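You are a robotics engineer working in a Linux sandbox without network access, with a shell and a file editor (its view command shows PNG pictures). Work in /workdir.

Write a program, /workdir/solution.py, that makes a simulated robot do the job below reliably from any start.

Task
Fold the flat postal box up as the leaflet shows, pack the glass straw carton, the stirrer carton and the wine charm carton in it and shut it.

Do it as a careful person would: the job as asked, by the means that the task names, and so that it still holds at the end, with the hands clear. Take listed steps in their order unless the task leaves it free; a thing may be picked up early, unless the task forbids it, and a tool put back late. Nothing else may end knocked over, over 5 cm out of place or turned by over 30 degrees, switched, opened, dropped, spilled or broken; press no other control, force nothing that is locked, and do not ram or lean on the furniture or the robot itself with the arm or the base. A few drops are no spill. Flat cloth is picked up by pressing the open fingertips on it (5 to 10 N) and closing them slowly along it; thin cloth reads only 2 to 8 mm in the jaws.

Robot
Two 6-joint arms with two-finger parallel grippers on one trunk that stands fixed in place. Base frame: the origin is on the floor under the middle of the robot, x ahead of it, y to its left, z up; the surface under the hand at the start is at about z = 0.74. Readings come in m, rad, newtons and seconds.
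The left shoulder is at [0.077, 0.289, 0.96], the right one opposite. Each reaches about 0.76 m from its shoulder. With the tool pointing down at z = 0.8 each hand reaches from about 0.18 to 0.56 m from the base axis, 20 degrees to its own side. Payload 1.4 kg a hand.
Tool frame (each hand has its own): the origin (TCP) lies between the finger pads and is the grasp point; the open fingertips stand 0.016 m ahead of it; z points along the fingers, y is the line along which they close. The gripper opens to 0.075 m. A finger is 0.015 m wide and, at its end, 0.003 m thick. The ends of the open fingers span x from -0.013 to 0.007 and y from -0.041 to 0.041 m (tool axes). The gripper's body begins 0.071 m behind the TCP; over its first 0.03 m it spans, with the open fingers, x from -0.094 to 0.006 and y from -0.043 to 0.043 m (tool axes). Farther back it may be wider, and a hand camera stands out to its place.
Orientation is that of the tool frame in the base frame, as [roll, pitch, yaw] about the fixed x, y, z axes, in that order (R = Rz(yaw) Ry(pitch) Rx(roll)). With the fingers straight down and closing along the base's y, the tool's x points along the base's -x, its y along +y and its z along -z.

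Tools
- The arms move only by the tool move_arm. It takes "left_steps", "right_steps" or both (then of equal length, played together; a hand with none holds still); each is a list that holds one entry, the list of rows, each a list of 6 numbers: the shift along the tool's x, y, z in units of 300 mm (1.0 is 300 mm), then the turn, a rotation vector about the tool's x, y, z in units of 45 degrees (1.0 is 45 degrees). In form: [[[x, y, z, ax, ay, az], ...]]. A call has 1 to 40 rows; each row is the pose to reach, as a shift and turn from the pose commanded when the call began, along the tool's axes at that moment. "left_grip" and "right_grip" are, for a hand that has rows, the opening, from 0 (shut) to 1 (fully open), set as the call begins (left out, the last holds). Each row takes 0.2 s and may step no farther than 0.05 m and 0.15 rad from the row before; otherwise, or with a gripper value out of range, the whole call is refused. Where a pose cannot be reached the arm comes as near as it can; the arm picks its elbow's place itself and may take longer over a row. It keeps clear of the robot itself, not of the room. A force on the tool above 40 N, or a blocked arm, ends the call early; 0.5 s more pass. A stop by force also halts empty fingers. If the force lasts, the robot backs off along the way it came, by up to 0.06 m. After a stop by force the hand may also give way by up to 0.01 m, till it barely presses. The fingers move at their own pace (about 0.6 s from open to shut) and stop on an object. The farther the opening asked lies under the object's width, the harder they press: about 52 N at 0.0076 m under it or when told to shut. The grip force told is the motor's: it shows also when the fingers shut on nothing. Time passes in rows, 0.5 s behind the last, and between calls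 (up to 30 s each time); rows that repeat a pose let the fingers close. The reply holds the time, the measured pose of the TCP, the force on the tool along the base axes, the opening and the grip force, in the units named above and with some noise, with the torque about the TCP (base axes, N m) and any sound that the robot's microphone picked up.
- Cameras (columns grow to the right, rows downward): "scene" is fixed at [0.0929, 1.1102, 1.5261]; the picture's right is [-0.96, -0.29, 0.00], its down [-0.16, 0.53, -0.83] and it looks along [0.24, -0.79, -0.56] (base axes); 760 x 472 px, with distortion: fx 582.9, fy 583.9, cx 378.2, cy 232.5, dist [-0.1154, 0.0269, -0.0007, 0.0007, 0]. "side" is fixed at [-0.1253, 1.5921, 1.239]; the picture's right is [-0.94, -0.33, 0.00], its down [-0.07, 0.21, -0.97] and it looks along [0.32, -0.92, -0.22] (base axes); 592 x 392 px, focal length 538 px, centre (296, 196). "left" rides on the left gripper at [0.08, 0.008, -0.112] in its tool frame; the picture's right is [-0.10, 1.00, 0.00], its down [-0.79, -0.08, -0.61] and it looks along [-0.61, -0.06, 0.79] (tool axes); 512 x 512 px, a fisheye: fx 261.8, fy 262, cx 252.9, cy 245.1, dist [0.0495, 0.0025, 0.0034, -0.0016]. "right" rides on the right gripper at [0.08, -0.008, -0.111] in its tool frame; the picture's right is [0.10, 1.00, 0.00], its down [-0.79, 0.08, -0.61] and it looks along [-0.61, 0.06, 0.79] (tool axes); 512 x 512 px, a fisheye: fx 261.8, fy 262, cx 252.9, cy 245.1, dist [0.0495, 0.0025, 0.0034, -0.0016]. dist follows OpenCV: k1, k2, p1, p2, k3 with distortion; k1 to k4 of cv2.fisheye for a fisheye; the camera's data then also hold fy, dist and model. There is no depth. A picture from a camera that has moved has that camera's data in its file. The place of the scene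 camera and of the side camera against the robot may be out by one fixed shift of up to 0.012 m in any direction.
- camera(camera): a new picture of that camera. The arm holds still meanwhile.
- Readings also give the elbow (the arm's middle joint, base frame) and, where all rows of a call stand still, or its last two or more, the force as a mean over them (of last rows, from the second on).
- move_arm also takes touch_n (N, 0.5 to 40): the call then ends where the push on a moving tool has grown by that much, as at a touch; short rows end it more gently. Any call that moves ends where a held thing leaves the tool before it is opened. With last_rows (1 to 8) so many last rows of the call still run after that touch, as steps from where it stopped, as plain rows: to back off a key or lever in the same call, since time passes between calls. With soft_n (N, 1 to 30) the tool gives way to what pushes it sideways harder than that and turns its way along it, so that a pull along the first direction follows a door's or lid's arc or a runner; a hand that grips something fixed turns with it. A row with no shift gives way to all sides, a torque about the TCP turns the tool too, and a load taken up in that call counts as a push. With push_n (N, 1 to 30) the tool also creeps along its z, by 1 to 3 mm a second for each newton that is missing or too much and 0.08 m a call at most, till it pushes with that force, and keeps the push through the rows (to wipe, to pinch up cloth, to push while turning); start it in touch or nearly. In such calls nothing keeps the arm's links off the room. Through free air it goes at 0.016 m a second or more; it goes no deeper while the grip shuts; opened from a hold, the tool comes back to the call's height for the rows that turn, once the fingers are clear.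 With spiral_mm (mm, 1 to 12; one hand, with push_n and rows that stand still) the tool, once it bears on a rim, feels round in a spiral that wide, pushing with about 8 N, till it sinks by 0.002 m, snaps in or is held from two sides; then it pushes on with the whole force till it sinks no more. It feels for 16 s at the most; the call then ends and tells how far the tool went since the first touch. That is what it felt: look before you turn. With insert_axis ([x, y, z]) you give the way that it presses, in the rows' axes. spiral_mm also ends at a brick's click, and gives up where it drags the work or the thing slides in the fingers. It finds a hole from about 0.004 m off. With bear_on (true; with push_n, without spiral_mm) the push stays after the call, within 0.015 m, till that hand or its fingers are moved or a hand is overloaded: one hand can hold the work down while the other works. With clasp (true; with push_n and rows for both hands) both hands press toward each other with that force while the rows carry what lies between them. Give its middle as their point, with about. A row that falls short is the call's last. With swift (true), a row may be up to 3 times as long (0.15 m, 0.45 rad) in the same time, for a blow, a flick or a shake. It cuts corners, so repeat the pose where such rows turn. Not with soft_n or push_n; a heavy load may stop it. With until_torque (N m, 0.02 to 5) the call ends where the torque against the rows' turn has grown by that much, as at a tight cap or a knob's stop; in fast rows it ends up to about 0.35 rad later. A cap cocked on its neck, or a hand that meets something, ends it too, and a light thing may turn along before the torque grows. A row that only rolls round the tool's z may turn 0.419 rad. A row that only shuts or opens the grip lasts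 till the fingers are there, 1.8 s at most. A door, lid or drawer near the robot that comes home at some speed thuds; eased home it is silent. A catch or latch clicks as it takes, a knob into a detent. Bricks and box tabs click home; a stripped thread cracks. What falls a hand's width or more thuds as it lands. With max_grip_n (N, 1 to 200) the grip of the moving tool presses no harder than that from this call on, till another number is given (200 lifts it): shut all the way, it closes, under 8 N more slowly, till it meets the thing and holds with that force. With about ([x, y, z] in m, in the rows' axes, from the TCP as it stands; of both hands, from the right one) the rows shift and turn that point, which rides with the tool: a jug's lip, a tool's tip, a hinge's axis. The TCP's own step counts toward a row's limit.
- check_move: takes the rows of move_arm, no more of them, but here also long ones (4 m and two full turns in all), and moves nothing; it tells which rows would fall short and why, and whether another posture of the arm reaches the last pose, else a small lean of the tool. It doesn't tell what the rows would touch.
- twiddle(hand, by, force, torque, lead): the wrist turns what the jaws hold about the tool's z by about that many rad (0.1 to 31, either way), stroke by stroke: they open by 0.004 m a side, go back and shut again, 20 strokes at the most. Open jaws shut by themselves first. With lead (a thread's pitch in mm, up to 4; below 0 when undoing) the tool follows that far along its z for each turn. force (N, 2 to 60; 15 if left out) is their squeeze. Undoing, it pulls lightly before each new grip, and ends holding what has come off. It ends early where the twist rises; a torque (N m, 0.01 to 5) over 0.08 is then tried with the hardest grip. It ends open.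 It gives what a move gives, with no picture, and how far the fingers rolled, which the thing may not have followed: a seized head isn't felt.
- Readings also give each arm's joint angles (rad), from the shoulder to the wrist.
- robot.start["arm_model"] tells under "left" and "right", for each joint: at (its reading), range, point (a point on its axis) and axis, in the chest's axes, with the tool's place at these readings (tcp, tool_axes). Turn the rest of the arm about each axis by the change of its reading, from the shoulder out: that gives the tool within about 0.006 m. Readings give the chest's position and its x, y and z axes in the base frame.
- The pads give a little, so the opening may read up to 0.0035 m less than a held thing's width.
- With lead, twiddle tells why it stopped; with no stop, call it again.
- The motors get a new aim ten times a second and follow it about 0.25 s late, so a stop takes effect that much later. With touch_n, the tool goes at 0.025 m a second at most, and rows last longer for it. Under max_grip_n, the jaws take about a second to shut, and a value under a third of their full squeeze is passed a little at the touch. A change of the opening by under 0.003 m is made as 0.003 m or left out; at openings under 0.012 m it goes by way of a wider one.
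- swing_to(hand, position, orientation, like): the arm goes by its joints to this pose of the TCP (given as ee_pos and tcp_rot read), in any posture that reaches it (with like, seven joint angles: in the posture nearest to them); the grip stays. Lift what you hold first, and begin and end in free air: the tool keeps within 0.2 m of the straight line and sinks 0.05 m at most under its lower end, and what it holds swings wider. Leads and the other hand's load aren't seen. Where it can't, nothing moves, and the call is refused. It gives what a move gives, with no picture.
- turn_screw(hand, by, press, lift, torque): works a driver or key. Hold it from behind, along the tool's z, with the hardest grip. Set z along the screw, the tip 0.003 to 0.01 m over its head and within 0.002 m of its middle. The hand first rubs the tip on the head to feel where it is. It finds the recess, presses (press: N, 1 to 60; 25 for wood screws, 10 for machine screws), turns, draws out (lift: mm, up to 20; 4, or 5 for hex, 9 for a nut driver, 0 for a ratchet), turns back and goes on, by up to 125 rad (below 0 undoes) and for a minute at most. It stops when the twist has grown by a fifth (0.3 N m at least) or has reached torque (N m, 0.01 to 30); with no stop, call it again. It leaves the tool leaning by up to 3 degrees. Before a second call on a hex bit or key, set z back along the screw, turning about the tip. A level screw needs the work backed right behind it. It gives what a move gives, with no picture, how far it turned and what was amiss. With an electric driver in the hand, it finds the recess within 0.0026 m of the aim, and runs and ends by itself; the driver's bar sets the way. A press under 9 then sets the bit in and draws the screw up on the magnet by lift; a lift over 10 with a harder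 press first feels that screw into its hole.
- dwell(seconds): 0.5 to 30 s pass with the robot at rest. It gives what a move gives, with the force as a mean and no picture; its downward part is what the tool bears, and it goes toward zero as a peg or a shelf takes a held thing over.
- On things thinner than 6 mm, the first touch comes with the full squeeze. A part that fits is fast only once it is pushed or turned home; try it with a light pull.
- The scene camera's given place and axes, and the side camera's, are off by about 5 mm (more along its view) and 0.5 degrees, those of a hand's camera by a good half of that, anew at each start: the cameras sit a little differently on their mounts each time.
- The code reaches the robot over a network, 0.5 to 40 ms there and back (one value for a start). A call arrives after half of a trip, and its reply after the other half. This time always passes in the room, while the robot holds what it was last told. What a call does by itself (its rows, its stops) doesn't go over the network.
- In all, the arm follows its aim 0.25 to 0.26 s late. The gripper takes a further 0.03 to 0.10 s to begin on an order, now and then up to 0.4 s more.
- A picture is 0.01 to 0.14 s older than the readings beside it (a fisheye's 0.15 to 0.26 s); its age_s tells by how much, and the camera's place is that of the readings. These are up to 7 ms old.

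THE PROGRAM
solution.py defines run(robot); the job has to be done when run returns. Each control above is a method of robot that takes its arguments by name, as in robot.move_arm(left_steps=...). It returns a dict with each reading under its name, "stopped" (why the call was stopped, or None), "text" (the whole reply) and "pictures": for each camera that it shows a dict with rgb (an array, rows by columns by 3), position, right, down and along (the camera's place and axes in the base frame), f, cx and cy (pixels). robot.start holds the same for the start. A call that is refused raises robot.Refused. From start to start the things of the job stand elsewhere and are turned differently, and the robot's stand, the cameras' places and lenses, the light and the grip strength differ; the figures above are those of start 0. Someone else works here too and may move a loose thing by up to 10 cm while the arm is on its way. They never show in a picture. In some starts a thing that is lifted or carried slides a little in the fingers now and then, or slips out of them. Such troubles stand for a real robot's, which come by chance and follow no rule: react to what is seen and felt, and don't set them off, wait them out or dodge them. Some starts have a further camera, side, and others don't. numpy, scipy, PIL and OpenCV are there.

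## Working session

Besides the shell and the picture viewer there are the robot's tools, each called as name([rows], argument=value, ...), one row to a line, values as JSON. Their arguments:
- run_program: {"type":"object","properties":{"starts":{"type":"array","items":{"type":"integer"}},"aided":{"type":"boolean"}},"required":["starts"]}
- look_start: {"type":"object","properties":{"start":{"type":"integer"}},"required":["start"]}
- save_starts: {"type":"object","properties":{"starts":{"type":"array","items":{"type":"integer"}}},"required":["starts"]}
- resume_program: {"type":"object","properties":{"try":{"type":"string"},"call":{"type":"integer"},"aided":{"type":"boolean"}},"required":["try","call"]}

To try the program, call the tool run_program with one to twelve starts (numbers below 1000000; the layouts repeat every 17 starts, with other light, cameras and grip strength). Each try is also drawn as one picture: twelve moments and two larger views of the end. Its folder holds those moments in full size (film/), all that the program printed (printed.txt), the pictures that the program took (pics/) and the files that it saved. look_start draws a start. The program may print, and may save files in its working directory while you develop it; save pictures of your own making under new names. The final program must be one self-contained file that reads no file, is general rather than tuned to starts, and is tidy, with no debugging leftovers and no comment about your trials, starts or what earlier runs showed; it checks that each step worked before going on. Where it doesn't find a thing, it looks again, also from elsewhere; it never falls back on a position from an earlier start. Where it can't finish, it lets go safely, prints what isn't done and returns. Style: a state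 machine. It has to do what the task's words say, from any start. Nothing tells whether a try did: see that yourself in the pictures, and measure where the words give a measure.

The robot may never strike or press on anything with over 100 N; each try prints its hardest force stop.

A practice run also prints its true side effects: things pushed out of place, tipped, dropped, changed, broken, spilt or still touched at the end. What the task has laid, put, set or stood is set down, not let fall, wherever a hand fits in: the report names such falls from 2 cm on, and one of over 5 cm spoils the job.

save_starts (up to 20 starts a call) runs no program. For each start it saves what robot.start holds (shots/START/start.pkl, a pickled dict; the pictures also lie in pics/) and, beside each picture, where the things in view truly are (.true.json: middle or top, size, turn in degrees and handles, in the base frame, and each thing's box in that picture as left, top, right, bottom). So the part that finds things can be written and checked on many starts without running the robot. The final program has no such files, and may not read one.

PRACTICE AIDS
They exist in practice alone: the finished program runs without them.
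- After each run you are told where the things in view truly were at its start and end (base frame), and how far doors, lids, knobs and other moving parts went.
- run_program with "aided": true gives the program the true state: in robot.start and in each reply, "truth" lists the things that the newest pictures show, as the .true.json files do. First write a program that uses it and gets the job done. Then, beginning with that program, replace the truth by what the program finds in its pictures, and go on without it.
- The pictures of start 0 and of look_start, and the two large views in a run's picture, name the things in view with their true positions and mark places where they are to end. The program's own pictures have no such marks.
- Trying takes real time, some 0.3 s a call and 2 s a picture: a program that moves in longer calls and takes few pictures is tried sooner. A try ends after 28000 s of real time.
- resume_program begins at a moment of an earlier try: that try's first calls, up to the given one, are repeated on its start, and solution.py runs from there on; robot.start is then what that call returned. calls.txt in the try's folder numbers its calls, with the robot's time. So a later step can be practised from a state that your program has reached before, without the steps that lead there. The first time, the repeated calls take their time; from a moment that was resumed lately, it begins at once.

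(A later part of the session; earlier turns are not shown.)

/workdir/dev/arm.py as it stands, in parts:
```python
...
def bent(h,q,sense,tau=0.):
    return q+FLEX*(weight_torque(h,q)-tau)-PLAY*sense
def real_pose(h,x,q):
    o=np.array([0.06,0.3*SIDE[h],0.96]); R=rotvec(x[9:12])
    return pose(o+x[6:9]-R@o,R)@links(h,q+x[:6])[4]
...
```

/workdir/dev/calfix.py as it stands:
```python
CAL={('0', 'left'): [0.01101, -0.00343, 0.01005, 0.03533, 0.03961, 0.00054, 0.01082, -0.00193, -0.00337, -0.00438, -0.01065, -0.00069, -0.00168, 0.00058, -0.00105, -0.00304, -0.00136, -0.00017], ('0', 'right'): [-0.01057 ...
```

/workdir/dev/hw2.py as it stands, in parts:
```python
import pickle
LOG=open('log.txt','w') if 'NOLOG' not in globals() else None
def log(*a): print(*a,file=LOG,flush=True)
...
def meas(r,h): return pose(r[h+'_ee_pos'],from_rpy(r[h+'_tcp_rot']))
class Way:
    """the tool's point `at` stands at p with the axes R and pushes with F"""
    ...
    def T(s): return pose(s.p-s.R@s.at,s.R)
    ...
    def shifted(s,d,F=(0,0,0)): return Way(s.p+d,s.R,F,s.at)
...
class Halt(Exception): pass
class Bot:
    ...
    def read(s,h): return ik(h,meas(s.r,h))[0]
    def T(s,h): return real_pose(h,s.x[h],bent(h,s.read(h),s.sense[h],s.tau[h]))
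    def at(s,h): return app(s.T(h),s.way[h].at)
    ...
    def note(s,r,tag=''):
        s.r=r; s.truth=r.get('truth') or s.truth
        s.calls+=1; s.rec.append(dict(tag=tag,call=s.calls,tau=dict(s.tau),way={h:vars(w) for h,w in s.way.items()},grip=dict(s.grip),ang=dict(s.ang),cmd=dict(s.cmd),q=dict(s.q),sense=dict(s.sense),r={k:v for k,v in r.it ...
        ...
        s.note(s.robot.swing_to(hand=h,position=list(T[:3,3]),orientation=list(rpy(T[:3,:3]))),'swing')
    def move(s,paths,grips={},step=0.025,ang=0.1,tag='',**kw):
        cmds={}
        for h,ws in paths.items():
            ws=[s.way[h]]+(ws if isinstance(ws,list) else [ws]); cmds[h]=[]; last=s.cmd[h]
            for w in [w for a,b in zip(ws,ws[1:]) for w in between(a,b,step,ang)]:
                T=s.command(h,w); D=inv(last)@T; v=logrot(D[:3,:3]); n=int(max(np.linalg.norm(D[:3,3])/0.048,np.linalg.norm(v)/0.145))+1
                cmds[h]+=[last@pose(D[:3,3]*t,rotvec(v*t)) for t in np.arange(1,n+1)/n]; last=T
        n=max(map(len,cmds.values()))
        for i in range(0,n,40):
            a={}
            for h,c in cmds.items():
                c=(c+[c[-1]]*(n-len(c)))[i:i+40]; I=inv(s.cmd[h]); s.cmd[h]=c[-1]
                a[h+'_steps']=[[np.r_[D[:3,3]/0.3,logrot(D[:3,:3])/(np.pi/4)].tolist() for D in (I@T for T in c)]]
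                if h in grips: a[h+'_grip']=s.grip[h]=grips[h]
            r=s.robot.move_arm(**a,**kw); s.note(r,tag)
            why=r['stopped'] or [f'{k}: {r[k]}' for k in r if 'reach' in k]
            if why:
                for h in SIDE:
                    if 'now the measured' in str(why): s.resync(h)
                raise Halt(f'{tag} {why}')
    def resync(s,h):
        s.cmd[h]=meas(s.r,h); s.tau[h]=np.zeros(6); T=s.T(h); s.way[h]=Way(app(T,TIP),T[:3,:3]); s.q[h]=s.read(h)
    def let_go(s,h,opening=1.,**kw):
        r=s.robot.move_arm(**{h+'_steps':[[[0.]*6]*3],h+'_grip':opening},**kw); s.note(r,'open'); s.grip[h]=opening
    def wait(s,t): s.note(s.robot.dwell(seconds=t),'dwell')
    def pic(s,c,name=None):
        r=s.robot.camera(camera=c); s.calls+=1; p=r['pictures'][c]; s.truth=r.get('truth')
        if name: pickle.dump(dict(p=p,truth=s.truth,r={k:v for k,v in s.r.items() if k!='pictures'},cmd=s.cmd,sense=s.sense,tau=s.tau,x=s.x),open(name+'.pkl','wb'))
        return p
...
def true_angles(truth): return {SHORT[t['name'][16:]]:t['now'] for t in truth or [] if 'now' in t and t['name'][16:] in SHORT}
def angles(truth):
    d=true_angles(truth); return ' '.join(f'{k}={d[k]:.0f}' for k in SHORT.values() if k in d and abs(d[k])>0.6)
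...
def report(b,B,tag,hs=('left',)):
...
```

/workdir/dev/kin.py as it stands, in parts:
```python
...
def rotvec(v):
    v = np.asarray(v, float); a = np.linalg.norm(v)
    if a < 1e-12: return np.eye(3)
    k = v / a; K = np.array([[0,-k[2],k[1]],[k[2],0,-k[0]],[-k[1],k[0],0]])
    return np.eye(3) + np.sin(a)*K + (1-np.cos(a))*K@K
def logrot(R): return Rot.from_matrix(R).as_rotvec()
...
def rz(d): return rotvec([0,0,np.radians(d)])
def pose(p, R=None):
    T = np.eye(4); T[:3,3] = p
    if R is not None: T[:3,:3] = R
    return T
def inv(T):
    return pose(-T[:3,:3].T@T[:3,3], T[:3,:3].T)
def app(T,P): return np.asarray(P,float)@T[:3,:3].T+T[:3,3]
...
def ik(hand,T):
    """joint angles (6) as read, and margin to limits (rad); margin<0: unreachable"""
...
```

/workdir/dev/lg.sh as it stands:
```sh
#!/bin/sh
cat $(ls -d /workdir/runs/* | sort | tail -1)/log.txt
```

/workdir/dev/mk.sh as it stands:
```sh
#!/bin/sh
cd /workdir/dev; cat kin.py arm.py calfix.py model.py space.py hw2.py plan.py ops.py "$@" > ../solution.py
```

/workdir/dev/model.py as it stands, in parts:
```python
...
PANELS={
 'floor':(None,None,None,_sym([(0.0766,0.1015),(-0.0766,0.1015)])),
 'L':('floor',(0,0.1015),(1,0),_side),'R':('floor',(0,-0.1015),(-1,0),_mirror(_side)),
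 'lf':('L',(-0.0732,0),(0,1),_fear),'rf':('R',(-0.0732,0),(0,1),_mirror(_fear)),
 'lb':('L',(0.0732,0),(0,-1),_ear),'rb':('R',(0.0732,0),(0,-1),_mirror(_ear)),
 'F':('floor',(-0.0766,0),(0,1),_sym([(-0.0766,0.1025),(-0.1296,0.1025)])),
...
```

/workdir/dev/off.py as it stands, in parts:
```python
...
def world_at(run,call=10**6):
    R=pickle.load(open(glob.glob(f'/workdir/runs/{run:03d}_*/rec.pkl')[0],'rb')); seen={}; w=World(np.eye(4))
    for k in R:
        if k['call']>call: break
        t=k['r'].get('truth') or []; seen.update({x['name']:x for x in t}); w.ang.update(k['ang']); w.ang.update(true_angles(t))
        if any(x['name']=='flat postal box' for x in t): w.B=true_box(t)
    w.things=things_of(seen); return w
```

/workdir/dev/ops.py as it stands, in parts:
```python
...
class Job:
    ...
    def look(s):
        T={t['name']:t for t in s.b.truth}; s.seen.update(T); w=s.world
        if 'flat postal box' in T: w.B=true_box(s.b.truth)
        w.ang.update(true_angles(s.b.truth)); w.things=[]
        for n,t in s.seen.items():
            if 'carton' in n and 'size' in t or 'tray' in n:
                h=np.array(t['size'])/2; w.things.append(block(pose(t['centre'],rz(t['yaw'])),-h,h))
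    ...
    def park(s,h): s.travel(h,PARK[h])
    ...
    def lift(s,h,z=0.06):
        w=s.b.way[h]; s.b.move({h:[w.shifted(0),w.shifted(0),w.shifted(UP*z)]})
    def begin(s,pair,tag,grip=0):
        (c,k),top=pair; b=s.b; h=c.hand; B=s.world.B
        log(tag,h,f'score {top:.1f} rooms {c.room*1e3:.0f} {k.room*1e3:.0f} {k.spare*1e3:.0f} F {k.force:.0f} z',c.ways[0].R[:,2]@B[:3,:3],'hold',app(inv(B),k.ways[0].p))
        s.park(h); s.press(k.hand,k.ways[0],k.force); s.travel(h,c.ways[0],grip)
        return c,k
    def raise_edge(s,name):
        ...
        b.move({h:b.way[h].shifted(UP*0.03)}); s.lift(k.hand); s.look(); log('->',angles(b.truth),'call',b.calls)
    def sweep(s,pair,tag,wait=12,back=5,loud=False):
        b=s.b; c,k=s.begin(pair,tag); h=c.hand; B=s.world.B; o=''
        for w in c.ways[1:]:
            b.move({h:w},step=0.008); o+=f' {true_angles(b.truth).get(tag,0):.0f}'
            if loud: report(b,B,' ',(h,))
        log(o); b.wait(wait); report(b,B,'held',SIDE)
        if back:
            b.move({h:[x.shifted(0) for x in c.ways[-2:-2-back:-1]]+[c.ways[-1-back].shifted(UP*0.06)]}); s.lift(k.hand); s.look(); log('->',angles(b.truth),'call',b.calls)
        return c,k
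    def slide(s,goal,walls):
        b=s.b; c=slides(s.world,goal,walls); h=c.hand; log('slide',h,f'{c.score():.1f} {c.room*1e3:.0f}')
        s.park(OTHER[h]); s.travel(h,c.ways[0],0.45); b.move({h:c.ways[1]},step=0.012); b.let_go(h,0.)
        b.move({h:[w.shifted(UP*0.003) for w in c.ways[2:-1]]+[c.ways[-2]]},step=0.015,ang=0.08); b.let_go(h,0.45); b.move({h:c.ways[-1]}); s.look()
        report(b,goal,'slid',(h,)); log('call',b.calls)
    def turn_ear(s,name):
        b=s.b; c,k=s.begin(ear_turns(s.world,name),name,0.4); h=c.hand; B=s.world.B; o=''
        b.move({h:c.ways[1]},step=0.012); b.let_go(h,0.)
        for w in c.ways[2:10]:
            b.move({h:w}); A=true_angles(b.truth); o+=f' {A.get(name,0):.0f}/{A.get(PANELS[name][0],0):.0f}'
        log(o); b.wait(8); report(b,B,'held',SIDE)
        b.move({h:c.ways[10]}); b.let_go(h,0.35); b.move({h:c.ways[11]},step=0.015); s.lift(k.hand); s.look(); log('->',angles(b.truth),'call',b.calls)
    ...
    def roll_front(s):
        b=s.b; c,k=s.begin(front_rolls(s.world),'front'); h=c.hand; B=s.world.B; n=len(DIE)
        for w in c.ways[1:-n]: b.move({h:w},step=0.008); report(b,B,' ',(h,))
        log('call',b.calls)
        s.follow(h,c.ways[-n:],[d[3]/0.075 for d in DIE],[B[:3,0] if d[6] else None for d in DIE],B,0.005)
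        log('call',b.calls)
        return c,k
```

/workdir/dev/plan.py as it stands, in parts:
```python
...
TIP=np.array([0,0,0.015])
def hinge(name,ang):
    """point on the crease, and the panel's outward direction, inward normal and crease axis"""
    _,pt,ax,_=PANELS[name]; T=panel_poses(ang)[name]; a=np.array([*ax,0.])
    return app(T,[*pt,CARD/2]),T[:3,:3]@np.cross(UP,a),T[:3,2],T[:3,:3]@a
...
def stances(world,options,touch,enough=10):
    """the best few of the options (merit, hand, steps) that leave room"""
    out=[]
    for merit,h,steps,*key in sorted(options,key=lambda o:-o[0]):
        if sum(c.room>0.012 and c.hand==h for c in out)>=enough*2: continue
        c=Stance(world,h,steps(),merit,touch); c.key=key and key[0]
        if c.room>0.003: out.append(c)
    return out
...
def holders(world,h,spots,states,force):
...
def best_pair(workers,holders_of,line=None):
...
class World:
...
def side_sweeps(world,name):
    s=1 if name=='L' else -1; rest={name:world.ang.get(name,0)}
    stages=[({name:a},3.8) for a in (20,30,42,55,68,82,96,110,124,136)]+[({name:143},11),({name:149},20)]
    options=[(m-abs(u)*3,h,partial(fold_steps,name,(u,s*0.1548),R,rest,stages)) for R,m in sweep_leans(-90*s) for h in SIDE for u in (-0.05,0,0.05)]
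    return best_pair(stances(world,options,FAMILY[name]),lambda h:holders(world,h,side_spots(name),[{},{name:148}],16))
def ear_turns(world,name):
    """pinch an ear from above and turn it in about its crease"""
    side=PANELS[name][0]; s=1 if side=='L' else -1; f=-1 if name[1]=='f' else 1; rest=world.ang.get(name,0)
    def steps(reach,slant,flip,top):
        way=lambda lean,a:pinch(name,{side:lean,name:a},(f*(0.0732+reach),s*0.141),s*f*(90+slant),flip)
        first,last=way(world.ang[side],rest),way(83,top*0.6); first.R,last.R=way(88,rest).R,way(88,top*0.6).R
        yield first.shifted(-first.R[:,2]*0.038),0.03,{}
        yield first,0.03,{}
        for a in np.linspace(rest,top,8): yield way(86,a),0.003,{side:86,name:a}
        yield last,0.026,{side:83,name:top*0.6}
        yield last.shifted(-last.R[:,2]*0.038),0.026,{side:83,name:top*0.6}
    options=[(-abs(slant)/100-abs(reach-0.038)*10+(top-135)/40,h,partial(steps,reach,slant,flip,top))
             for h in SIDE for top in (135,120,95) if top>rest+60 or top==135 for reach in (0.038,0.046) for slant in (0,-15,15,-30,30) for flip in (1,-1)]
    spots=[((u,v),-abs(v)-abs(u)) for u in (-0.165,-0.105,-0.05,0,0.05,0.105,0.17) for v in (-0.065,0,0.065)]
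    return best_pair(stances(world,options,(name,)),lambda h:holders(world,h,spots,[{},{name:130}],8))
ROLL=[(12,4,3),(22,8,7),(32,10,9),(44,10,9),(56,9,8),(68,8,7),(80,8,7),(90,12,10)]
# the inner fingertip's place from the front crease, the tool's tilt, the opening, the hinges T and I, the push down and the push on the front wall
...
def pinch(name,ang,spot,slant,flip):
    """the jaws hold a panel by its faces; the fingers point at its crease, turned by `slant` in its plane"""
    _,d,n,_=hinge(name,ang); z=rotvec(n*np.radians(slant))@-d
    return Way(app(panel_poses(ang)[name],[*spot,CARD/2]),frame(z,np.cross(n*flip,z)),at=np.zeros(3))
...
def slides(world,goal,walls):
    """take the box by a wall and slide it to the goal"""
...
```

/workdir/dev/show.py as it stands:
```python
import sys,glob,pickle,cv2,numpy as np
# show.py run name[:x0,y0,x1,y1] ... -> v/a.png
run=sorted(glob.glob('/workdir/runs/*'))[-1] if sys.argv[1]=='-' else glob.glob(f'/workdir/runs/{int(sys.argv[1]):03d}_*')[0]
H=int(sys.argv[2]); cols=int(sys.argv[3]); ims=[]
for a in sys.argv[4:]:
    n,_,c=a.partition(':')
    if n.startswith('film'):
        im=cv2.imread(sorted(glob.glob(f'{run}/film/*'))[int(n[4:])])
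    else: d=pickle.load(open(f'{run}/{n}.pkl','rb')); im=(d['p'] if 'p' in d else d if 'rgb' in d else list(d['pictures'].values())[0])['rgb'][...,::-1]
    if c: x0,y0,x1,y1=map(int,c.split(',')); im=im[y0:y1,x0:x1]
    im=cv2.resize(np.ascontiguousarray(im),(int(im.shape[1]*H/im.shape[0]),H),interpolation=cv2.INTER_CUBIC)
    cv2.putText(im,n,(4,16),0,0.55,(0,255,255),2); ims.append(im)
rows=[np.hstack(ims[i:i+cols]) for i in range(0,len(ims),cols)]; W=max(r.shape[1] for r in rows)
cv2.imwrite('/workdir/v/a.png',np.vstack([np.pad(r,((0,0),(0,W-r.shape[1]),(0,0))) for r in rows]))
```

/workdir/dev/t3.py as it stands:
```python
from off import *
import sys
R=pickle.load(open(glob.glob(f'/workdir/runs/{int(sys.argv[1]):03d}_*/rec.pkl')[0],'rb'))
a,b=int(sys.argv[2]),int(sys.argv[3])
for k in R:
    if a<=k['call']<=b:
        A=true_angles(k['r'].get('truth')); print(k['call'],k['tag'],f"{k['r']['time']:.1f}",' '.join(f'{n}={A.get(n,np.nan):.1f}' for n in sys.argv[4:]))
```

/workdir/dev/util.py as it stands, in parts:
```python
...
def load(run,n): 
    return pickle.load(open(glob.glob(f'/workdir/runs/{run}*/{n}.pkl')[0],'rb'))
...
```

```bash
cd /workdir/dev; python3 - <<'EOF'
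s=open('plan.py').read()
old=s[s.index('def ear_turns'):s.index('ROLL=[')]
new='''def ear_turns(world,name):
    """pinch an ear from above and turn it in about its crease"""
    side=PANELS[name][0]; s=1 if side=='L' else -1; f=-1 if name[1]=='f' else 1; rest=world.ang.get(name,0)
    def steps(reach,slant,flip,start,top):
        way=lambda lean,a:pinch(name,{side:lean,name:a},(f*(0.0732+reach),s*0.141),s*f*(90+slant),flip)
        first,last=way(world.ang[side],start),way(90.5,top*0.6); first.R=way(90.5,start).R
        yield first.shifted(-first.R[:,2]*0.038),0.045,{}
        yield first,0.045,{}
        for a in np.linspace(start,top,8): yield way(90.5,a),0.003,{side:90,name:a}
        yield last,0.026,{side:90,name:top*0.6}
        yield last.shifted(-last.R[:,2]*0.038),0.026,{side:90,name:top*0.6}
    options=[(-abs(slant)/100-abs(reach-0.038)*10+(top-135)/40-lag/100,h,partial(steps,reach,slant,flip,rest+lag,top))
             for h in SIDE for top in (135,120,95,70) if top>rest+60 or top==135 for lag in (0,18) for reach in (0.038,0.046) for slant in (0,-15,15,-30,30) for flip in (1,-1)]
    spots=[((u,v),-abs(v)-abs(u)) for u in (-0.165,-0.105,-0.05,0,0.05,0.105,0.17) for v in (-0.065,0,0.065)]
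    return best_pair(stances(world,options,(name,)),lambda h:holders(world,h,spots,[{},{name:130}],8))
'''
s=s.replace(old,new)
open('plan.py','w').write(s)
s=open('ops.py').read()
s=s.replace("s.begin(ear_turns(s.world,name),name,0.4)","s.begin(ear_turns(s.world,name),name,0.6)")
old=s[s.index('    def sweep('):s.index('    def slide(')]
new='''    def sweep(s,name):
        b=s.b; c,k=s.begin(side_sweeps(s.world,name),name); h=c.hand; B=s.world.B; o=''
        b.move({h:c.ways[1:3]},step=0.008); b.move({h:c.ways[3:-1]},step=0.008); last=c.ways[-1]; crease,_,_,axis=hinge(name,{})
        def angle(p): d=app(inv(B),p)-crease; return np.degrees(np.arctan2(d[2],d@hinge(name,{})[1]))%360
        t0=b.r['time']; force=0.9
        while b.r['time']<t0+11:
            b.move({h:Way(last.p,last.R,last.F*force)}); short=angle(last.p)+3-angle(b.at(h)); o+=f' {short:.0f}/{force:.1f}/{true_angles(b.truth).get(name,0):.0f}'
            force=np.clip(force+0.04*short,0.3,1.25)
        log(o)
        b.move({h:[x.shifted(0) for x in c.ways[-2:-6:-1]]+[c.ways[-5].shifted(UP*0.06)]}); s.lift(k.hand); s.look(); log('->',angles(b.truth),'call',b.calls)
    def arrange(s,plan,poses,walls='LR',least=0.):
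        for p in [None]+poses:
            B=s.world.B if p is None else pose([*p[:2],TABLE],rz(p[2]))
            if plan(World(B,s.world.ang,s.world.things))[1]>least and (p is None or slides(s.world,B,walls).room>0.005): break
        else: raise Halt('no pose')
        if p: s.slide(B,walls)
'''
s=s.replace(old,new)
open('ops.py','w').write(s)
EOF
cat > e1.py <<'EOF'
START='0'; RESUME=(32,28)
def need(ok):
    if not ok: raise Halt('failed')
def experiment(b):
    j=Job(b); j.look(); w=j.world
    j.sweep('L')
    j.raise_edge('R'); need(w.ang['R']>4)
    j.sweep('R')
    j.slide(pose([0.39,0.23,TABLE],rz(85)),'LR')
    for e in ('lf','rf','lb','rb'):
        for k in range(3):
            if w.ang.get(e,0)<65: j.arrange(lambda w:ear_turns(w,e),[(0.39,0.25,90),(0.37,0.2,70),(0.42,0.17,60)],least=-0.5); j.turn_ear(e)
        need(w.ang[e]>55)
    j.slide(pose([0.41,0.19,TABLE],rz(85)),'LR')
    j.raise_edge('I')
    c,k=j.roll_front()
    b.pic('scene','a'); b.pic('side','b')
EOF
./mk.sh e1.py
```

```text
(no output)
```

resume_program(try="032_start0", call=28, aided=true)

```text
start 0: the program ran to its end; ended at 493 s after 224 calls; force stops 0; side effects: postal box is still touched; postal box front is still touched; postal box inner is still touched; picture: runs/037_start0/film.png
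truly, at the start (base frame, m): flat postal box middle [0.393, 0.166, 0.741], turned -92.0 degrees; glass straw carton middle [0.25, -0.158, 0.753], turned 71.0 degrees; flat postal box inside top [0.395, 0.166, 0.743], turned -92.0 degrees; stirrer carton middle [0.319, -0.185, 0.753], turned 68.0 degrees; wine charm carton middle [0.387, -0.213, 0.754], turned 65.0 degrees; white order tray middle [0.319, -0.185, 0.746], turned 68.0 degrees; flat postal box front wall middle [0.29, 0.169, 0.741], turned to -0.0 degrees (shut 90.0, open 0.0); flat postal box wall top middle [0.26, 0.17, 0.741], turned to -0.0 degrees (shut 90.0, open 0.0); flat postal box right front ear middle [0.287, 0.041, 0.741], turned to -0.0 degrees (shut 90.0, open 0.0); flat postal box inner wall middle [0.231, 0.171, 0.741], turned to 0.0 degrees (shut 90.0, open 0.0); flat postal box right side middle [0.39, 0.038, 0.741], turned to 0.0 degrees (shut 90.0, open 0.0); flat postal box left front ear middle [0.295, 0.297, 0.741], turned to -0.0 degrees (shut 90.0, open 0.0); flat postal box back wall middle [0.497, 0.162, 0.741], turned to -0.0 degrees (shut 90.0, open 0.0); flat postal box left side middle [0.397, 0.294, 0.741], turned to 0.0 degrees (shut 90.0, open 0.0); flat postal box right back ear middle [0.492, 0.035, 0.741], turned to 0.0 degrees (shut 90.0, open 0.0); flat postal box left back ear middle [0.5, 0.29, 0.741], turned to 0.0 degrees (shut 90.0, open 0.0)
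truly, at the end (base frame, m): flat postal box middle [0.407, 0.194, 0.741], turned -5.0 degrees; glass straw carton middle [0.25, -0.158, 0.753], turned 71.0 degrees; flat postal box inside top [0.407, 0.195, 0.743], turned -5.0 degrees; stirrer carton middle [0.319, -0.185, 0.753], turned 68.0 degrees; wine charm carton middle [0.387, -0.213, 0.754], turned 65.0 degrees; flat postal box inner wall middle [0.402, 0.138, 0.78], turned to 101.5 degrees (shut 90.0, open 0.0); flat postal box front wall middle [0.4, 0.117, 0.768], turned to 89.5 degrees (shut 90.0, open 0.0); flat postal box wall top middle [0.4, 0.119, 0.797], turned to 37.5 degrees (shut 90.0, open 0.0); flat postal box back wall middle [0.416, 0.297, 0.741], turned to 0.1 degrees (shut 90.0, open 0.0); flat postal box left front ear middle [0.326, 0.128, 0.77], turned to 90.7 degrees (shut 90.0, open 0.0); flat postal box left back ear middle [0.339, 0.279, 0.77], turned to 79.5 degrees (shut 90.0, open 0.0); flat postal box right front ear middle [0.474, 0.115, 0.77], turned to 90.7 degrees (shut 90.0, open 0.0); flat postal box right back ear middle [0.489, 0.266, 0.77], turned to 77.1 degrees (shut 90.0, open 0.0); flat postal box left side middle [0.303, 0.203, 0.768], turned to 85.0 degrees (shut 90.0, open 0.0); flat postal box right side middle [0.51, 0.185, 0.768], turned to 85.0 degrees (shut 90.0, open 0.0); flat postal box lid middle [0.424, 0.394, 0.742], turned to -0.1 degrees (shut 90.0, open 0.0)
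truly, parts that move: flat postal box front wall turns from 90 (shut) to 0 (open) degrees: -0 at the start, -5.6 to 91.8 on the way, 89.5 at the end; flat postal box wall top turns from 90 (shut) to 0 (open) degrees: -0 at the start, -1.4 to 45 on the way, 37.5 at the end; flat postal box right front ear turns from 90 (shut) to 0 (open) degrees: -0 at the start, -74.6 to 126.3 on the way, 90.7 at the end; flat postal box inner wall turns from 90 (shut) to 0 (open) degrees: 0 at the start, -1.2 to 101.5 on the way, 101.5 at the end; flat postal box right side turns from 90 (shut) to 0 (open) degrees: 0 at the start, 0 to 160 on the way, 85 at the end; flat postal box left front ear turns from 90 (shut) to 0 (open) degrees: -0 at the start, -71.7 to 134.8 on the way, 90.7 at the end; flat postal box back wall turns from 90 (shut) to 0 (open) degrees: -0 at the start, -1.9 to 1.5 on the way, 0.1 at the end; flat postal box left side turns from 90 (shut) to 0 (open) degrees: 0 at the start, 0 to 159.1 on the way, 85 at the end
```

```bash
/workdir/dev/lg.sh
```

```text
L left score 2.2 rooms 28 34 32 F 16 z [ 0.     -0.5299 -0.848 ] hold [-0.05   0.02   0.001]
 5/0.9/146 0/1.1/150 -6/1.1/157 -8/0.9/159 -6/0.6/158 -4/0.3/155 -3/0.3/155 -3/0.3/155 -3/0.3/155 -3/0.3/155 -3/0.3/155 -3/0.3/155 -3/0.3/155 -3/0.3/154
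-> L=91 lf=-36 lb=-36 call 51
lift R right score 1.7 rooms 29 24 20 F 19 z [ 0.      0.0698 -0.9976] hold [-0.05   0.02   0.001]
1.5: 0.9=1.7 1.1=1.7 0.9=1.9 1.0=1.9 1.1=2.1 2.7=3.8 | 1.1 | 1.9 6.2(1,3) 11.8(0,2) 17.1(-0,0) 25.9(-1,1) 35.0(1,-2) 35.0(1,-2)
-> L=90 R=13 lf=-36 lb=-36 call 74
R right score 2.2 rooms 28 31 25 F 16 z [ 0.      0.5299 -0.848 ] hold [ 0.    -0.02   0.001]
 11/0.9/144 6/1.2/149 2/1.2/154 -3/1.2/160 -3/1.1/160 -4/1.0/160 -4/0.8/159 -4/0.7/159 -4/0.5/158 -1/0.3/154 -2/0.3/154 -2/0.3/154 -2/0.3/154
-> L=90 R=92 lf=-36 rf=-39 lb=-36 rb=-39 call 96
slide left 1.0 28
slid t=176 | l (-2 101 87) e(-2 0 -1) F(2 2 4) g34 | box -2 1 2 0 0 L=91 R=92 lf=-36 rf=-39 lb=-36
call 103
lf left score 1.4 rooms 24 51 29 F 8 z [-0.      0.0087 -1.    ] hold [-0.165 -0.065  0.001]
 -18/90 4/91 26/91 47/91 69/91 91/90 113/90 134/90
held t=216 | l (-47 75 39) e(-1 1 -2) F(1 0 3) g2 | r (-164 -65 6) e(1 0 5) F(1 -1 -9) g0 | box 1 0 2 0 0 L=90 R=92 lf=135 rf=-39 lb=-36 rb=-39 B=-1
-> L=90 R=92 lf=80 rf=-39 lb=-36 rb=-39 call 122
slide left 1.0 28
slid t=241 | l (-1 102 87) e(-1 0 -1) F(-0 1 1) g34 | box -1 2 2 0 0 L=90 R=92 lf=80 lb=-36 rb=-39
call 129
rf left score 0.2 rooms 4 16 48 F 8 z [-0.2413 -0.102  -0.9651] hold [-0.165 -0.     0.001]
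 -21/91 1/91 23/90 46/88 68/87 89/85 110/83 125/84
held t=280 | l (-52 -79 46) e(-5 -5 5) F(2 -2 -3) g2 | r (-160 -0 4) e(5 -0 3) F(-2 1 -9) g0 | box 6 -12 8 -4 5 F=5 L=90 R=83 lf=79 rf=126 lb=-36 rb=-39 B=-2
-> L=90 R=82 lf=79 rf=74 lb=-36 rb=-39 call 148
lb left score 1.8 rooms 24 23 47 F 8 z [ 0.      0.0087 -1.    ] hold [-0.165 -0.065  0.001]
 -36/90 -12/91 12/91 37/91 61/91 86/90 110/91 135/90
held t=326 | l (45 74 39) e(-1 -0 -2) F(0 0 1) g2 | r (-165 -66 3) e(-0 -1 2) F(1 -0 -10) g0 | box -0 0 2 0 0 L=90 R=83 lf=79 rf=74 lb=135
-> L=91 R=83 lf=79 rf=74 lb=80 call 167
slide left 1.0 28
slid t=352 | l (-1 101 87) e(-1 1 -1) F(0 0 1) g34 | box 1 -1 2 0 0 L=90 R=83 lf=79 rf=74 lb=80
call 174
rb left score 0.9 rooms 7 54 44 F 8 z [-0.     -0.0087 -1.    ] hold [-0.165 -0.     0.001]
 -21/89 1/91 23/91 46/92 66/92 89/92 112/92 130/89
held t=388 | l (49 -73 40) e(3 1 -0) F(-1 -4 -3) g2 | r (-161 1 5) e(4 1 4) F(-0 -0 -9) g0 | box 1 0 2 0 0 R=89 lf=79 rf=74 lb=80 rb=131
-> R=89 lf=79 rf=74 lb=80 rb=77 call 193
slide left 1.0 28
slid t=412 | l (-2 102 85) e(-2 2 -3) F(1 0 2) g34 | box 2 2 2 1 0 L=91 R=89 lf=79 rf=74 lb=80 rb=77
call 200
lift I right score 1.7 rooms 23 31 40 F 19 z [ 0.0687 -0.1736 -0.9824] hold [0.04  0.    0.001]
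1.1: 0.5=0.7/-0.1/0.2 0.8=0.8/-0.1/0.2 1.6=1.2/0.0/0.2 2.6=1.6/0.2/0.2 2.8=1.7/0.2/0.2 4.7=2.3/0.7/0.5 6.8=3.0/1.2/0.9 | 0.6/1.2/0.9 | 1.0/1.1/0.9 4.4/2.6/2.1(0,1) 10.6/8.4/7.5(-2,3) 15.0/12.0/10.9(-1,-1) 17.5/12.0/10.9(2,-7) 21.0/12.0/10.9(5,-11) 23.7/12.0/10.9(6,-11)
-> F=5 L=88 R=86 lf=79 rf=74 lb=80 rb=77 call 225
front right score 1.3 rooms 18 22 19 F 15 z [ 0.3796 -0.5    -0.7784] hold [0.055 0.    0.001]
  t=471 | r (-203 1 7) e(-1 1 -0) F(2 -1 -2) g0 | box -0 0 1 -0 0 F=5 L=88 R=86 lf=79 rf=74 lb=80 rb=77
  t=472 | r (-188 3 8) e(-1 3 1) F(10 -4 -6) g0 | box -0 0 1 -0 0 F=4 T=-1 I=-1 L=88 R=86 lf=79 rf=74 lb=80 rb=77
  t=473 | r (-188 5 27) e(-4 5 -2) F(10 -3 -2) g0 | box -0 0 1 -0 0 F=10 L=88 R=86 lf=79 rf=74 lb=80 rb=77
  t=475 | r (-182 5 47) e(-8 5 -7) F(7 -2 -1) g0 | box -0 0 1 -0 0 F=17 T=5 I=4 L=88 R=86 lf=79 rf=74 lb=80 rb=77
  t=476 | r (-173 5 64) e(-13 5 -8) F(9 -4 -2) g0 | box -0 0 1 -0 0 F=23 T=9 I=8 L=88 R=86 lf=79 rf=74 lb=80 rb=77
  t=477 | r (-159 5 80) e(-16 5 -8) F(9 -4 -3) g0 | box 1 0 1 -0 0 F=29 T=13 I=12 L=87 R=84 lf=80 rf=75 lb=80 rb=77
  t=478 | r (-130 -0 92) e(-5 -0 4) F(8 -3 -4) g0 | box 1 0 1 -0 0 F=50 T=15 I=9 L=84 R=80 lf=83 rf=79 lb=80 rb=77
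  t=479 | r (-107 1 100) e(1 1 4) F(4 -1 -1) g0 | box 1 0 1 -0 0 F=66 T=13 I=7 L=83 R=80 lf=85 rf=84 lb=80 rb=77
  t=480 | r (-86 2 103) e(3 2 2) F(3 -0 -0) g0 | box 1 0 1 -0 0 F=79 T=13 I=7 L=83 R=80 lf=88 rf=87 lb=80 rb=77
  t=482 | r (-65 2 100) e(0 2 0) F(3 -0 -1) g0 | box 1 0 1 -0 0 F=91 T=14 I=8 L=83 R=80 lf=91 rf=92 lb=80 rb=77
call 240
 [0. 0. 0.] t=483 | r (-44 6 98) e(9 6 5) F(2 0 -4) g66 | box 1 0 1 -0 0 F=92 T=28 I=13 L=83 R=80 lf=104 rf=98 lb=80 rb=77
 [-6.1543 -4.3209 -3.5676] t=484 | r (-44 4 97) e(15 9 8) F(1 0 -3) g66 | box 1 0 1 -0 0 F=92 T=29 I=13 L=83 R=80 lf=103 rf=98 lb=80 rb=77
 [-12.136   -7.3267  -6.5326] t=486 | r (-39 0 82) e(14 8 7) F(-1 0 -4) g66 | box 1 0 1 -0 0 F=92 T=44 I=16 L=83 R=80 lf=103 rf=98 lb=80 rb=77
 [-12.136   -7.3267  -6.5326] t=487 | r (-34 -0 64) e(12 7 1) F(-4 1 -3) g66 | box 1 0 1 -0 0 F=91 T=45 I=45 L=83 R=82 lf=95 rf=96 lb=80 rb=77
 [-12.0276  -7.3234  -2.3446] t=488 | r (-35 -3 55) e(8 4 -0) F(-6 2 -2) g60 | box 1 0 1 -0 0 F=91 T=42 I=61 L=83 R=83 lf=96 rf=95 lb=80 rb=77
 [-9.1113 -5.0802 -0.3817] t=489 | r (-32 -3 47) e(9 2 -0) F(-5 3 -1) g51 | box 1 0 1 -0 0 F=91 T=43 I=69 L=83 R=83 lf=94 rf=94 lb=80 rb=77
 [-4.5557 -5.0802 -0.3817] t=490 | r (-33 -3 39) e(5 2 3) F(2 0 -5) g47 | box 1 0 1 -0 0 F=91 T=40 I=82 L=84 R=84 lf=94 rf=94 lb=80 rb=77
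 [-2.2778 -3.2209 -2.3298] t=491 | r (-36 -2 32) e(2 1 10) F(6 -2 -7) g43 | box 1 0 1 -0 0 F=91 T=39 I=92 L=84 R=84 lf=93 rf=93 lb=80 rb=77
 [-1.1389 -1.6464 -7.9286] t=492 | r (-36 -2 30) e(1 -0 13) F(8 -2 -9) g43 | box 1 -1 1 -0 0 F=91 T=39 I=94 L=84 R=84 lf=92 rf=92 lb=80 rb=77
 [ -0.5695  -0.2742 -11.5368] t=493 | r (-39 -2 14) e(-0 -1 13) F(6 -1 -7) g40 | box 1 -1 1 -0 0 F=90 T=38 I=101 L=85 R=85 lf=91 rf=91 lb=80 rb=77
call 250
calls 252
```

```bash
cd /workdir/dev; cat > e1.py <<'EOF'
START='0'; RESUME=(37,250)
def experiment(b):
    j=Job(b); j.look(); w=j.world; B=w.B; h='right'
    j.lift('left'); j.park('left'); report(b,B,'lifted',(h,))
    c=b.way[h]; R=c.R; sg=np.sign(R[:,1]@B[:3,0]); outer=TIP-[0,sg*0.02,0]
    p=app(B,[-0.0766-0.0015,0,0.003])
    b.move({h:Way(p,R,-UP*5,outer)},step=0.005); report(b,B,'down',(h,))
    for o in (0.033,0.026,0.019,0.012,0.):
        b.move({h:Way(p,R,-UP*5,TIP-[0,sg*max(o,0.01)/2,0])},{h:o/0.075},step=0.005); report(b,B,'close',(h,)); log(b.r['text'][-200:] if 'click' in b.r['text'] else '',b.r[h+'_grasp_force'])
    b.wait(2); b.pic('scene','a')
    b.let_go(h,0.4); report(b,B,'open',(h,)); j.lift(h,0.08); report(b,B,'up',(h,)); j.park(h); report(b,B,'up',(h,))
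    b.pic('scene','b'); log(list(b.r))
EOF
./mk.sh e1.py; python3 t3.py 37 136 148 R rf F
```

```text
136  262.3 R=91.2 rf=-21.3 F=-0.7
137  263.6 R=90.6 rf=1.0 F=-1.0
138  264.9 R=89.6 rf=23.2 F=-1.7
139  266.3 R=87.9 rf=45.5 F=-0.8
140  267.6 R=86.6 rf=67.5 F=-0.8
141  268.9 R=85.1 rf=89.1 F=0.2
142  270.2 R=83.2 rf=109.5 F=2.3
143  271.6 R=83.5 rf=125.4 F=5.0
144 dwell 280.1 R=83.4 rf=126.3 F=5.2
145  282.6 R=81.8 rf=77.3 F=0.1
146 open 283.9 R=82.0 rf=74.2 F=0.1
147  285.0 R=82.0 rf=74.2 F=0.1
148  287.2 R=82.0 rf=74.2 F=0.1
```

resume_program(try="037_start0", call=250, aided=true)

```text
start 0: the program ran to its end; ended at 496 s after 1 calls; force stops 0; side effects: postal box front is still touched; postal box inner is still touched; picture: runs/038_start0/film.png
truly, at the start (base frame, m): flat postal box middle [0.393, 0.166, 0.741], turned -92.0 degrees; glass straw carton middle [0.25, -0.158, 0.753], turned 71.0 degrees; flat postal box inside top [0.395, 0.166, 0.743], turned -92.0 degrees; stirrer carton middle [0.319, -0.185, 0.753], turned 68.0 degrees; wine charm carton middle [0.387, -0.213, 0.754], turned 65.0 degrees; white order tray middle [0.319, -0.185, 0.746], turned 68.0 degrees; flat postal box front wall middle [0.29, 0.169, 0.741], turned to -0.0 degrees (shut 90.0, open 0.0); flat postal box wall top middle [0.26, 0.17, 0.741], turned to -0.0 degrees (shut 90.0, open 0.0); flat postal box right front ear middle [0.287, 0.041, 0.741], turned to -0.0 degrees (shut 90.0, open 0.0); flat postal box inner wall middle [0.231, 0.171, 0.741], turned to 0.0 degrees (shut 90.0, open 0.0); flat postal box right side middle [0.39, 0.038, 0.741], turned to 0.0 degrees (shut 90.0, open 0.0); flat postal box left front ear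 middle [0.295, 0.297, 0.741], turned to -0.0 degrees (shut 90.0, open 0.0); flat postal box back wall middle [0.497, 0.162, 0.741], turned to -0.0 degrees (shut 90.0, open 0.0); flat postal box left side middle [0.397, 0.294, 0.741], turned to 0.0 degrees (shut 90.0, open 0.0); flat postal box right back ear middle [0.492, 0.035, 0.741], turned to 0.0 degrees (shut 90.0, open 0.0); flat postal box left back ear middle [0.5, 0.29, 0.741], turned to 0.0 degrees (shut 90.0, open 0.0)
truly, at the end (base frame, m): flat postal box middle [0.406, 0.196, 0.742], turned -5.0 degrees; glass straw carton middle [0.25, -0.158, 0.753], turned 71.0 degrees; flat postal box inside top [0.407, 0.197, 0.743], turned -5.0 degrees; stirrer carton middle [0.319, -0.185, 0.753], turned 68.0 degrees; wine charm carton middle [0.387, -0.213, 0.754], turned 65.0 degrees; flat postal box inner wall middle [0.402, 0.139, 0.781], turned to 101.7 degrees (shut 90.0, open 0.0); flat postal box front wall middle [0.4, 0.119, 0.769], turned to 88.5 degrees (shut 90.0, open 0.0); flat postal box wall top middle [0.4, 0.12, 0.798], turned to 37.5 degrees (shut 90.0, open 0.0); flat postal box left front ear middle [0.326, 0.129, 0.771], turned to 89.4 degrees (shut 90.0, open 0.0); flat postal box right front ear middle [0.474, 0.116, 0.771], turned to 89.4 degrees (shut 90.0, open 0.0); flat postal box back wall middle [0.415, 0.298, 0.741], turned to 0.1 degrees (shut 90.0, open 0.0); flat postal box left back ear middle [0.338, 0.28, 0.77], turned to 79.4 degrees (shut 90.0, open 0.0); flat postal box right back ear middle [0.488, 0.269, 0.77], turned to 77.1 degrees (shut 90.0, open 0.0); flat postal box left side middle [0.303, 0.205, 0.768], turned to 85.1 degrees (shut 90.0, open 0.0); flat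 postal box right side middle [0.51, 0.187, 0.768], turned to 85.1 degrees (shut 90.0, open 0.0); flat postal box lid middle [0.424, 0.396, 0.741], turned to -0.0 degrees (shut 90.0, open 0.0)
truly, parts that move: flat postal box front wall turns from 90 (shut) to 0 (open) degrees: -0 at the start, -5.6 to 91.8 on the way, 88.5 at the end; flat postal box wall top turns from 90 (shut) to 0 (open) degrees: -0 at the start, -1.4 to 45 on the way, 37.5 at the end; flat postal box right front ear turns from 90 (shut) to 0 (open) degrees: -0 at the start, -74.6 to 126.3 on the way, 89.4 at the end; flat postal box inner wall turns from 90 (shut) to 0 (open) degrees: 0 at the start, -1.2 to 101.7 on the way, 101.7 at the end; flat postal box right side turns from 90 (shut) to 0 (open) degrees: 0 at the start, 0 to 160 on the way, 85.1 at the end; flat postal box left front ear turns from 90 (shut) to 0 (open) degrees: -0 at the start, -71.7 to 134.8 on the way, 89.4 at the end; flat postal box back wall turns from 90 (shut) to 0 (open) degrees: -0 at the start, -1.9 to 1.5 on the way, 0.1 at the end; flat postal box left side turns from 90 (shut) to 0 (open) degrees: 0 at the start, 0 to 159.1 on the way, 85.1 at the end
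```

```bash
/workdir/dev/lg.sh; cd /workdir/dev;  python3 show.py - 480 2 a:230,130,530,380 b:230,130,530,380
```

```text
HALT  stopped in row 10 (right hand): the held thing left the tool; the commanded pose is now the measured one
calls 251Traceback (most recent call last):
  File "/workdir/dev/show.py", line 9, in <module>
    else: d=pickle.load(open(f'{run}/{n}.pkl','rb')); im=(d['p'] if 'p' in d else d if 'rgb' in d else list(d['pictures'].values())[0])['rgb'][...,::-1]
                        ~~~~^^^^^^^^^^^^^^^^^^^^^^^
FileNotFoundError: [Errno 2] No such file or directory: '/workdir/runs/038_start0/a.pkl'
```

View /workdir/v/a.png

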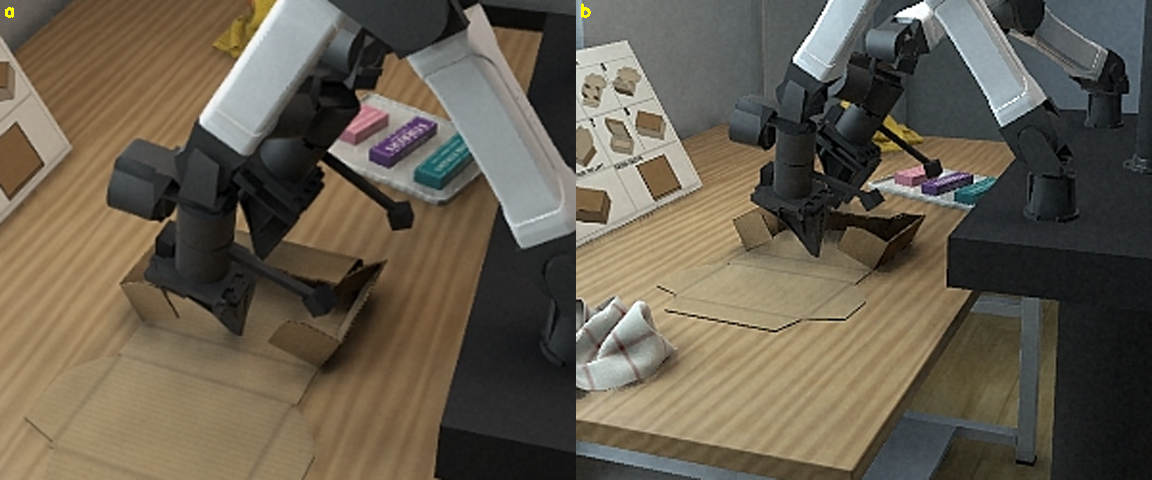

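```bash
cd /workdir/dev; cat > t4.py <<'EOF'
from off import *
import sys
R=pickle.load(open(glob.glob(f'/workdir/runs/{int(sys.argv[1]):03d}_*/rec.pkl')[0],'rb')); h=sys.argv[4]
for k in R:
    if int(sys.argv[2])<=k['call']<=int(sys.argv[3]):
        r=k['r']; print(k['call'],np.round(ik(h,k['cmd'][h])[0],2),np.round(ik(h,meas(r,h))[0]-ik(h,k['cmd'][h])[0],3),[f'{x}:{r[x]}' for x in r if 'reach' in x or 'short' in x])
print(list(r)); print(r['text'][:300])
EOF
python3 t4.py 37 136 145 left
```

```text
136 [0.39 0.72 1.76 0.51 1.29 2.01] [-0.003 -0.011  0.004  0.004  0.005 -0.004] []
137 [0.37 0.79 1.61 0.69 1.26 1.59] [ 0.008 -0.015  0.01  -0.009  0.019  0.011] []
138 [0.39 0.88 1.45 0.87 1.3  1.19] [-0.005 -0.015  0.008 -0.002 -0.007  0.013] []
139 [0.41 0.96 1.3  1.02 1.35 0.82] [-0.005 -0.011  0.004  0.002 -0.006  0.027] []
140 [0.45 1.02 1.18 1.14 1.42 0.47] [-0.006 -0.019  0.012 -0.004 -0.005  0.021] []
141 [0.48 1.06 1.11 1.2  1.51 0.12] [-0.008 -0.01  -0.004  0.008 -0.008  0.024] []
142 [ 0.52  1.03  1.14  1.17  1.6  -0.22] [-0.011  0.009 -0.022  0.019 -0.015  0.044] []
143 [ 0.56  0.99  1.22  1.1   1.68 -0.56] [-0.007 -0.    -0.02   0.003 -0.027  0.072] []
144 [ 0.56  0.99  1.22  1.1   1.68 -0.56] [-0.006  0.    -0.02   0.001 -0.025  0.059] []
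145 [0.45 1.02 1.15 1.16 1.45 0.28] [ 0.016 -0.001 -0.017 -0.004  0.028 -0.002] []
['stopped', 'text', 'time', 'left_ee_pos', 'left_tcp_rot', 'left_contact_force', 'left_torque', 'left_opening', 'left_grasp_force', 'left_joint angles', 'left_elbow', 'right_ee_pos', 'right_tcp_rot', 'right_contact_force', 'right_torque', 'right_opening', 'right_grasp_force', 'right_joint angles', 'right_elbow', "left joints allow a turn about the tool's z of", 'chest position', 'chest axes', 'truth']
time: 282.6
left_ee_pos: [0.4058, 0.095, 0.786]
left_tcp_rot: [-3.098, -0.188, 2.955]
left_contact_force: [6.1, -5.5, 1.3]
left_torque: [0.49, -0.37, -0.2]
left_opening: 0.0022
left_grasp_force: 52.5
left_joint angles: [0.466, 1.021, 0.0, 1.129, 1.161, 1.477, 0.276]
left_elbow: [0.2789, 0.1901, 1.09
```

```bash
cd /workdir/dev; cat > t4.py <<'EOF'
from off import *
import sys
run=int(sys.argv[1]); R=pickle.load(open(glob.glob(f'/workdir/runs/{run:03d}_*/rec.pkl')[0],'rb')); h=sys.argv[4]; B=world_at(run,int(sys.argv[2])).B
for k in R:
    if int(sys.argv[2])<=k['call']<=int(sys.argv[3]):
        r=k['r']; T=real_pose(h,np.array(CAL['0',h]),bent(h,ik(h,meas(r,h))[0],k['sense'][h],k['tau'][h])); w=Way(**k['way'][h]); t={x['name']:x for x in r['truth']}; bx=t.get('flat postal box',{})
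        print(k['call'],'tcp',np.round(app(inv(B),T[:3,3])*1e3),'e',np.round((T[:3,3]-w.T[:3,3])@B[:3,:3]*1e3),'rot',np.round(np.degrees(logrot(T[:3,:3]@w.R.T))@B[:3,:3],1),'box',np.round(app(inv(B),bx['centre'])*1e3) if bx else '',bx.get('tilt'),[np.round(app(inv(B),t['flat postal box '+n]['pivot'])*1e3) for n in sys.argv[5:] if 'flat postal box '+n in t])
print(np.round(B[:3,:3].T@T[:3,:3],2))
EOF
python3 t4.py 37 134 145 left "right front ear"
```

```text
134 tcp [-112. -112.   41.] e [-1.  1. -0.] rot [ 0.2 -0.1 -0. ] box [ 0. -0.  1.] 0 [array([ -73., -101.,   29.])]
135 tcp [-111. -115.   41.] e [-1. -1. -0.] rot [-0.6 -0.3  0. ] box [ 0. -0.  2.] 0 [array([ -73., -101.,   29.])]
136 tcp [-110. -115.   41.] e [ 0. -1.  0.] rot [-0.  -0.3  0. ] box [ 0. -0.  2.] 0 [array([ -73., -102.,   29.])]
137 tcp [-113. -100.   41.] e [-0. -0. -0.] rot [-0.1 -0.6  0. ] box [ 0. -0.  2.] 0 [array([ -73., -102.,   29.])]
138 tcp [-110.  -85.   42.] e [0. 0. 1.] rot [ 0.3 -0.1  0.4] box [ 0. -0.  2.] 0 [array([ -73., -102.,   30.])]
139 tcp [-101.  -73.   42.] e [-0.  0.  1.] rot [ 0.6 -0.4  1.1] box [ 0. -0.  2.] 0 [array([ -73., -103.,   29.])]
140 tcp [-89. -65.  43.] e [0. 0. 2.] rot [ 0.1 -0.4  0.9] box [ 0. -0.  2.] 0 [array([ -73., -104.,   29.])]
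141 tcp [-74. -63.  43.] e [ 1. -1.  3.] rot [ 0.2 -0.3  1.2] box [ 0. -0.  2.] 0 [array([ -73., -104.,   29.])]
142 tcp [-61. -67.  45.] e [-0. -2.  4.] rot [-0.4 -0.1  2.6] box [ 0. -0.  4.] 2 [array([ -74., -105.,   29.])]
143 tcp [-54. -78.  46.] e [-6. -4.  5.] rot [-2.1  0.7  4. ] box [  4. -11.   8.] 5 [array([ -79., -110.,   29.])]
144 tcp [-53. -79.  46.] e [-5. -5.  5.] rot [-2.   0.8  3.2] box [  4. -11.   8.] 5 [array([ -79., -110.,   29.])]
145 tcp [-83. -70.  45.] e [-2. -7.  5.] rot [-2.1 -0.9 -0.7] box [  4. -11.   2.] 0 [array([ -77., -112.,   28.])]
[[-0.14  0.99 -0.02]
 [ 0.97  0.14  0.21]
 [ 0.21  0.01 -0.98]]
```

```bash
cd /workdir/dev; python3 - <<'EOF'
s=open('hw2.py').read()
old=s[s.index("        n=max(map(len,cmds.values()))"):s.index("    def resync")]
new='''        n=max(map(len,cmds.values())); cmds={h:c+[c[-1]]*(n-len(c)) for h,c in cmds.items()}; grips=dict(grips)
        while n:
            a={}; held=dict(s.cmd)
            for h,c in cmds.items():
                I=inv(s.cmd[h]); s.cmd[h]=c[:40][-1]
                a[h+'_steps']=[[np.r_[D[:3,3]/0.3,logrot(D[:3,:3])/(np.pi/4)].tolist() for D in (I@T for T in c[:40])]]
                if h in grips: a[h+'_grip']=s.grip[h]=grips.pop(h)
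            r=s.robot.move_arm(**a,**kw); s.note(r,tag); done=40
            why=r['stopped'] or [f'{k}: {r[k]}' for k in r if 'reach' in k]
            if 'left the tool' in str(why) and not carry:
                done=min(int(re.search(r'row (\\d+)',why)[1]),n)-1; log('(slip stop)'); rest={}
                for h in SIDE:
                    c=cmds[h][done:] if h in cmds else [held[h]]*(n-done); s.cmd[h]=meas(r,h); D=inv(s.cmd[h])@c[0]
                    rest[h]=[s.cmd[h]@pose(D[:3,3]*t,rotvec(logrot(D[:3,:3])*t)) for t in (0.25,0.5,0.75)]+c
                cmds=rest; n+=3-done; continue
            if why:
                for h in SIDE:
                    if 'now the measured' in str(why): s.resync(h)
                raise Halt(f'{tag} {why}')
            cmds={h:c[40:] for h,c in cmds.items()}; n=max(n-40,0)
'''
s=s.replace(old,new).replace("tag='',**kw):\n        cmds={}","tag='',carry=False,**kw):\n        cmds={}").replace("import pickle\n","import pickle,re\n",1)
open('hw2.py','w').write(s)
EOF
./mk.sh e1.py
```

```text
(no output)
```

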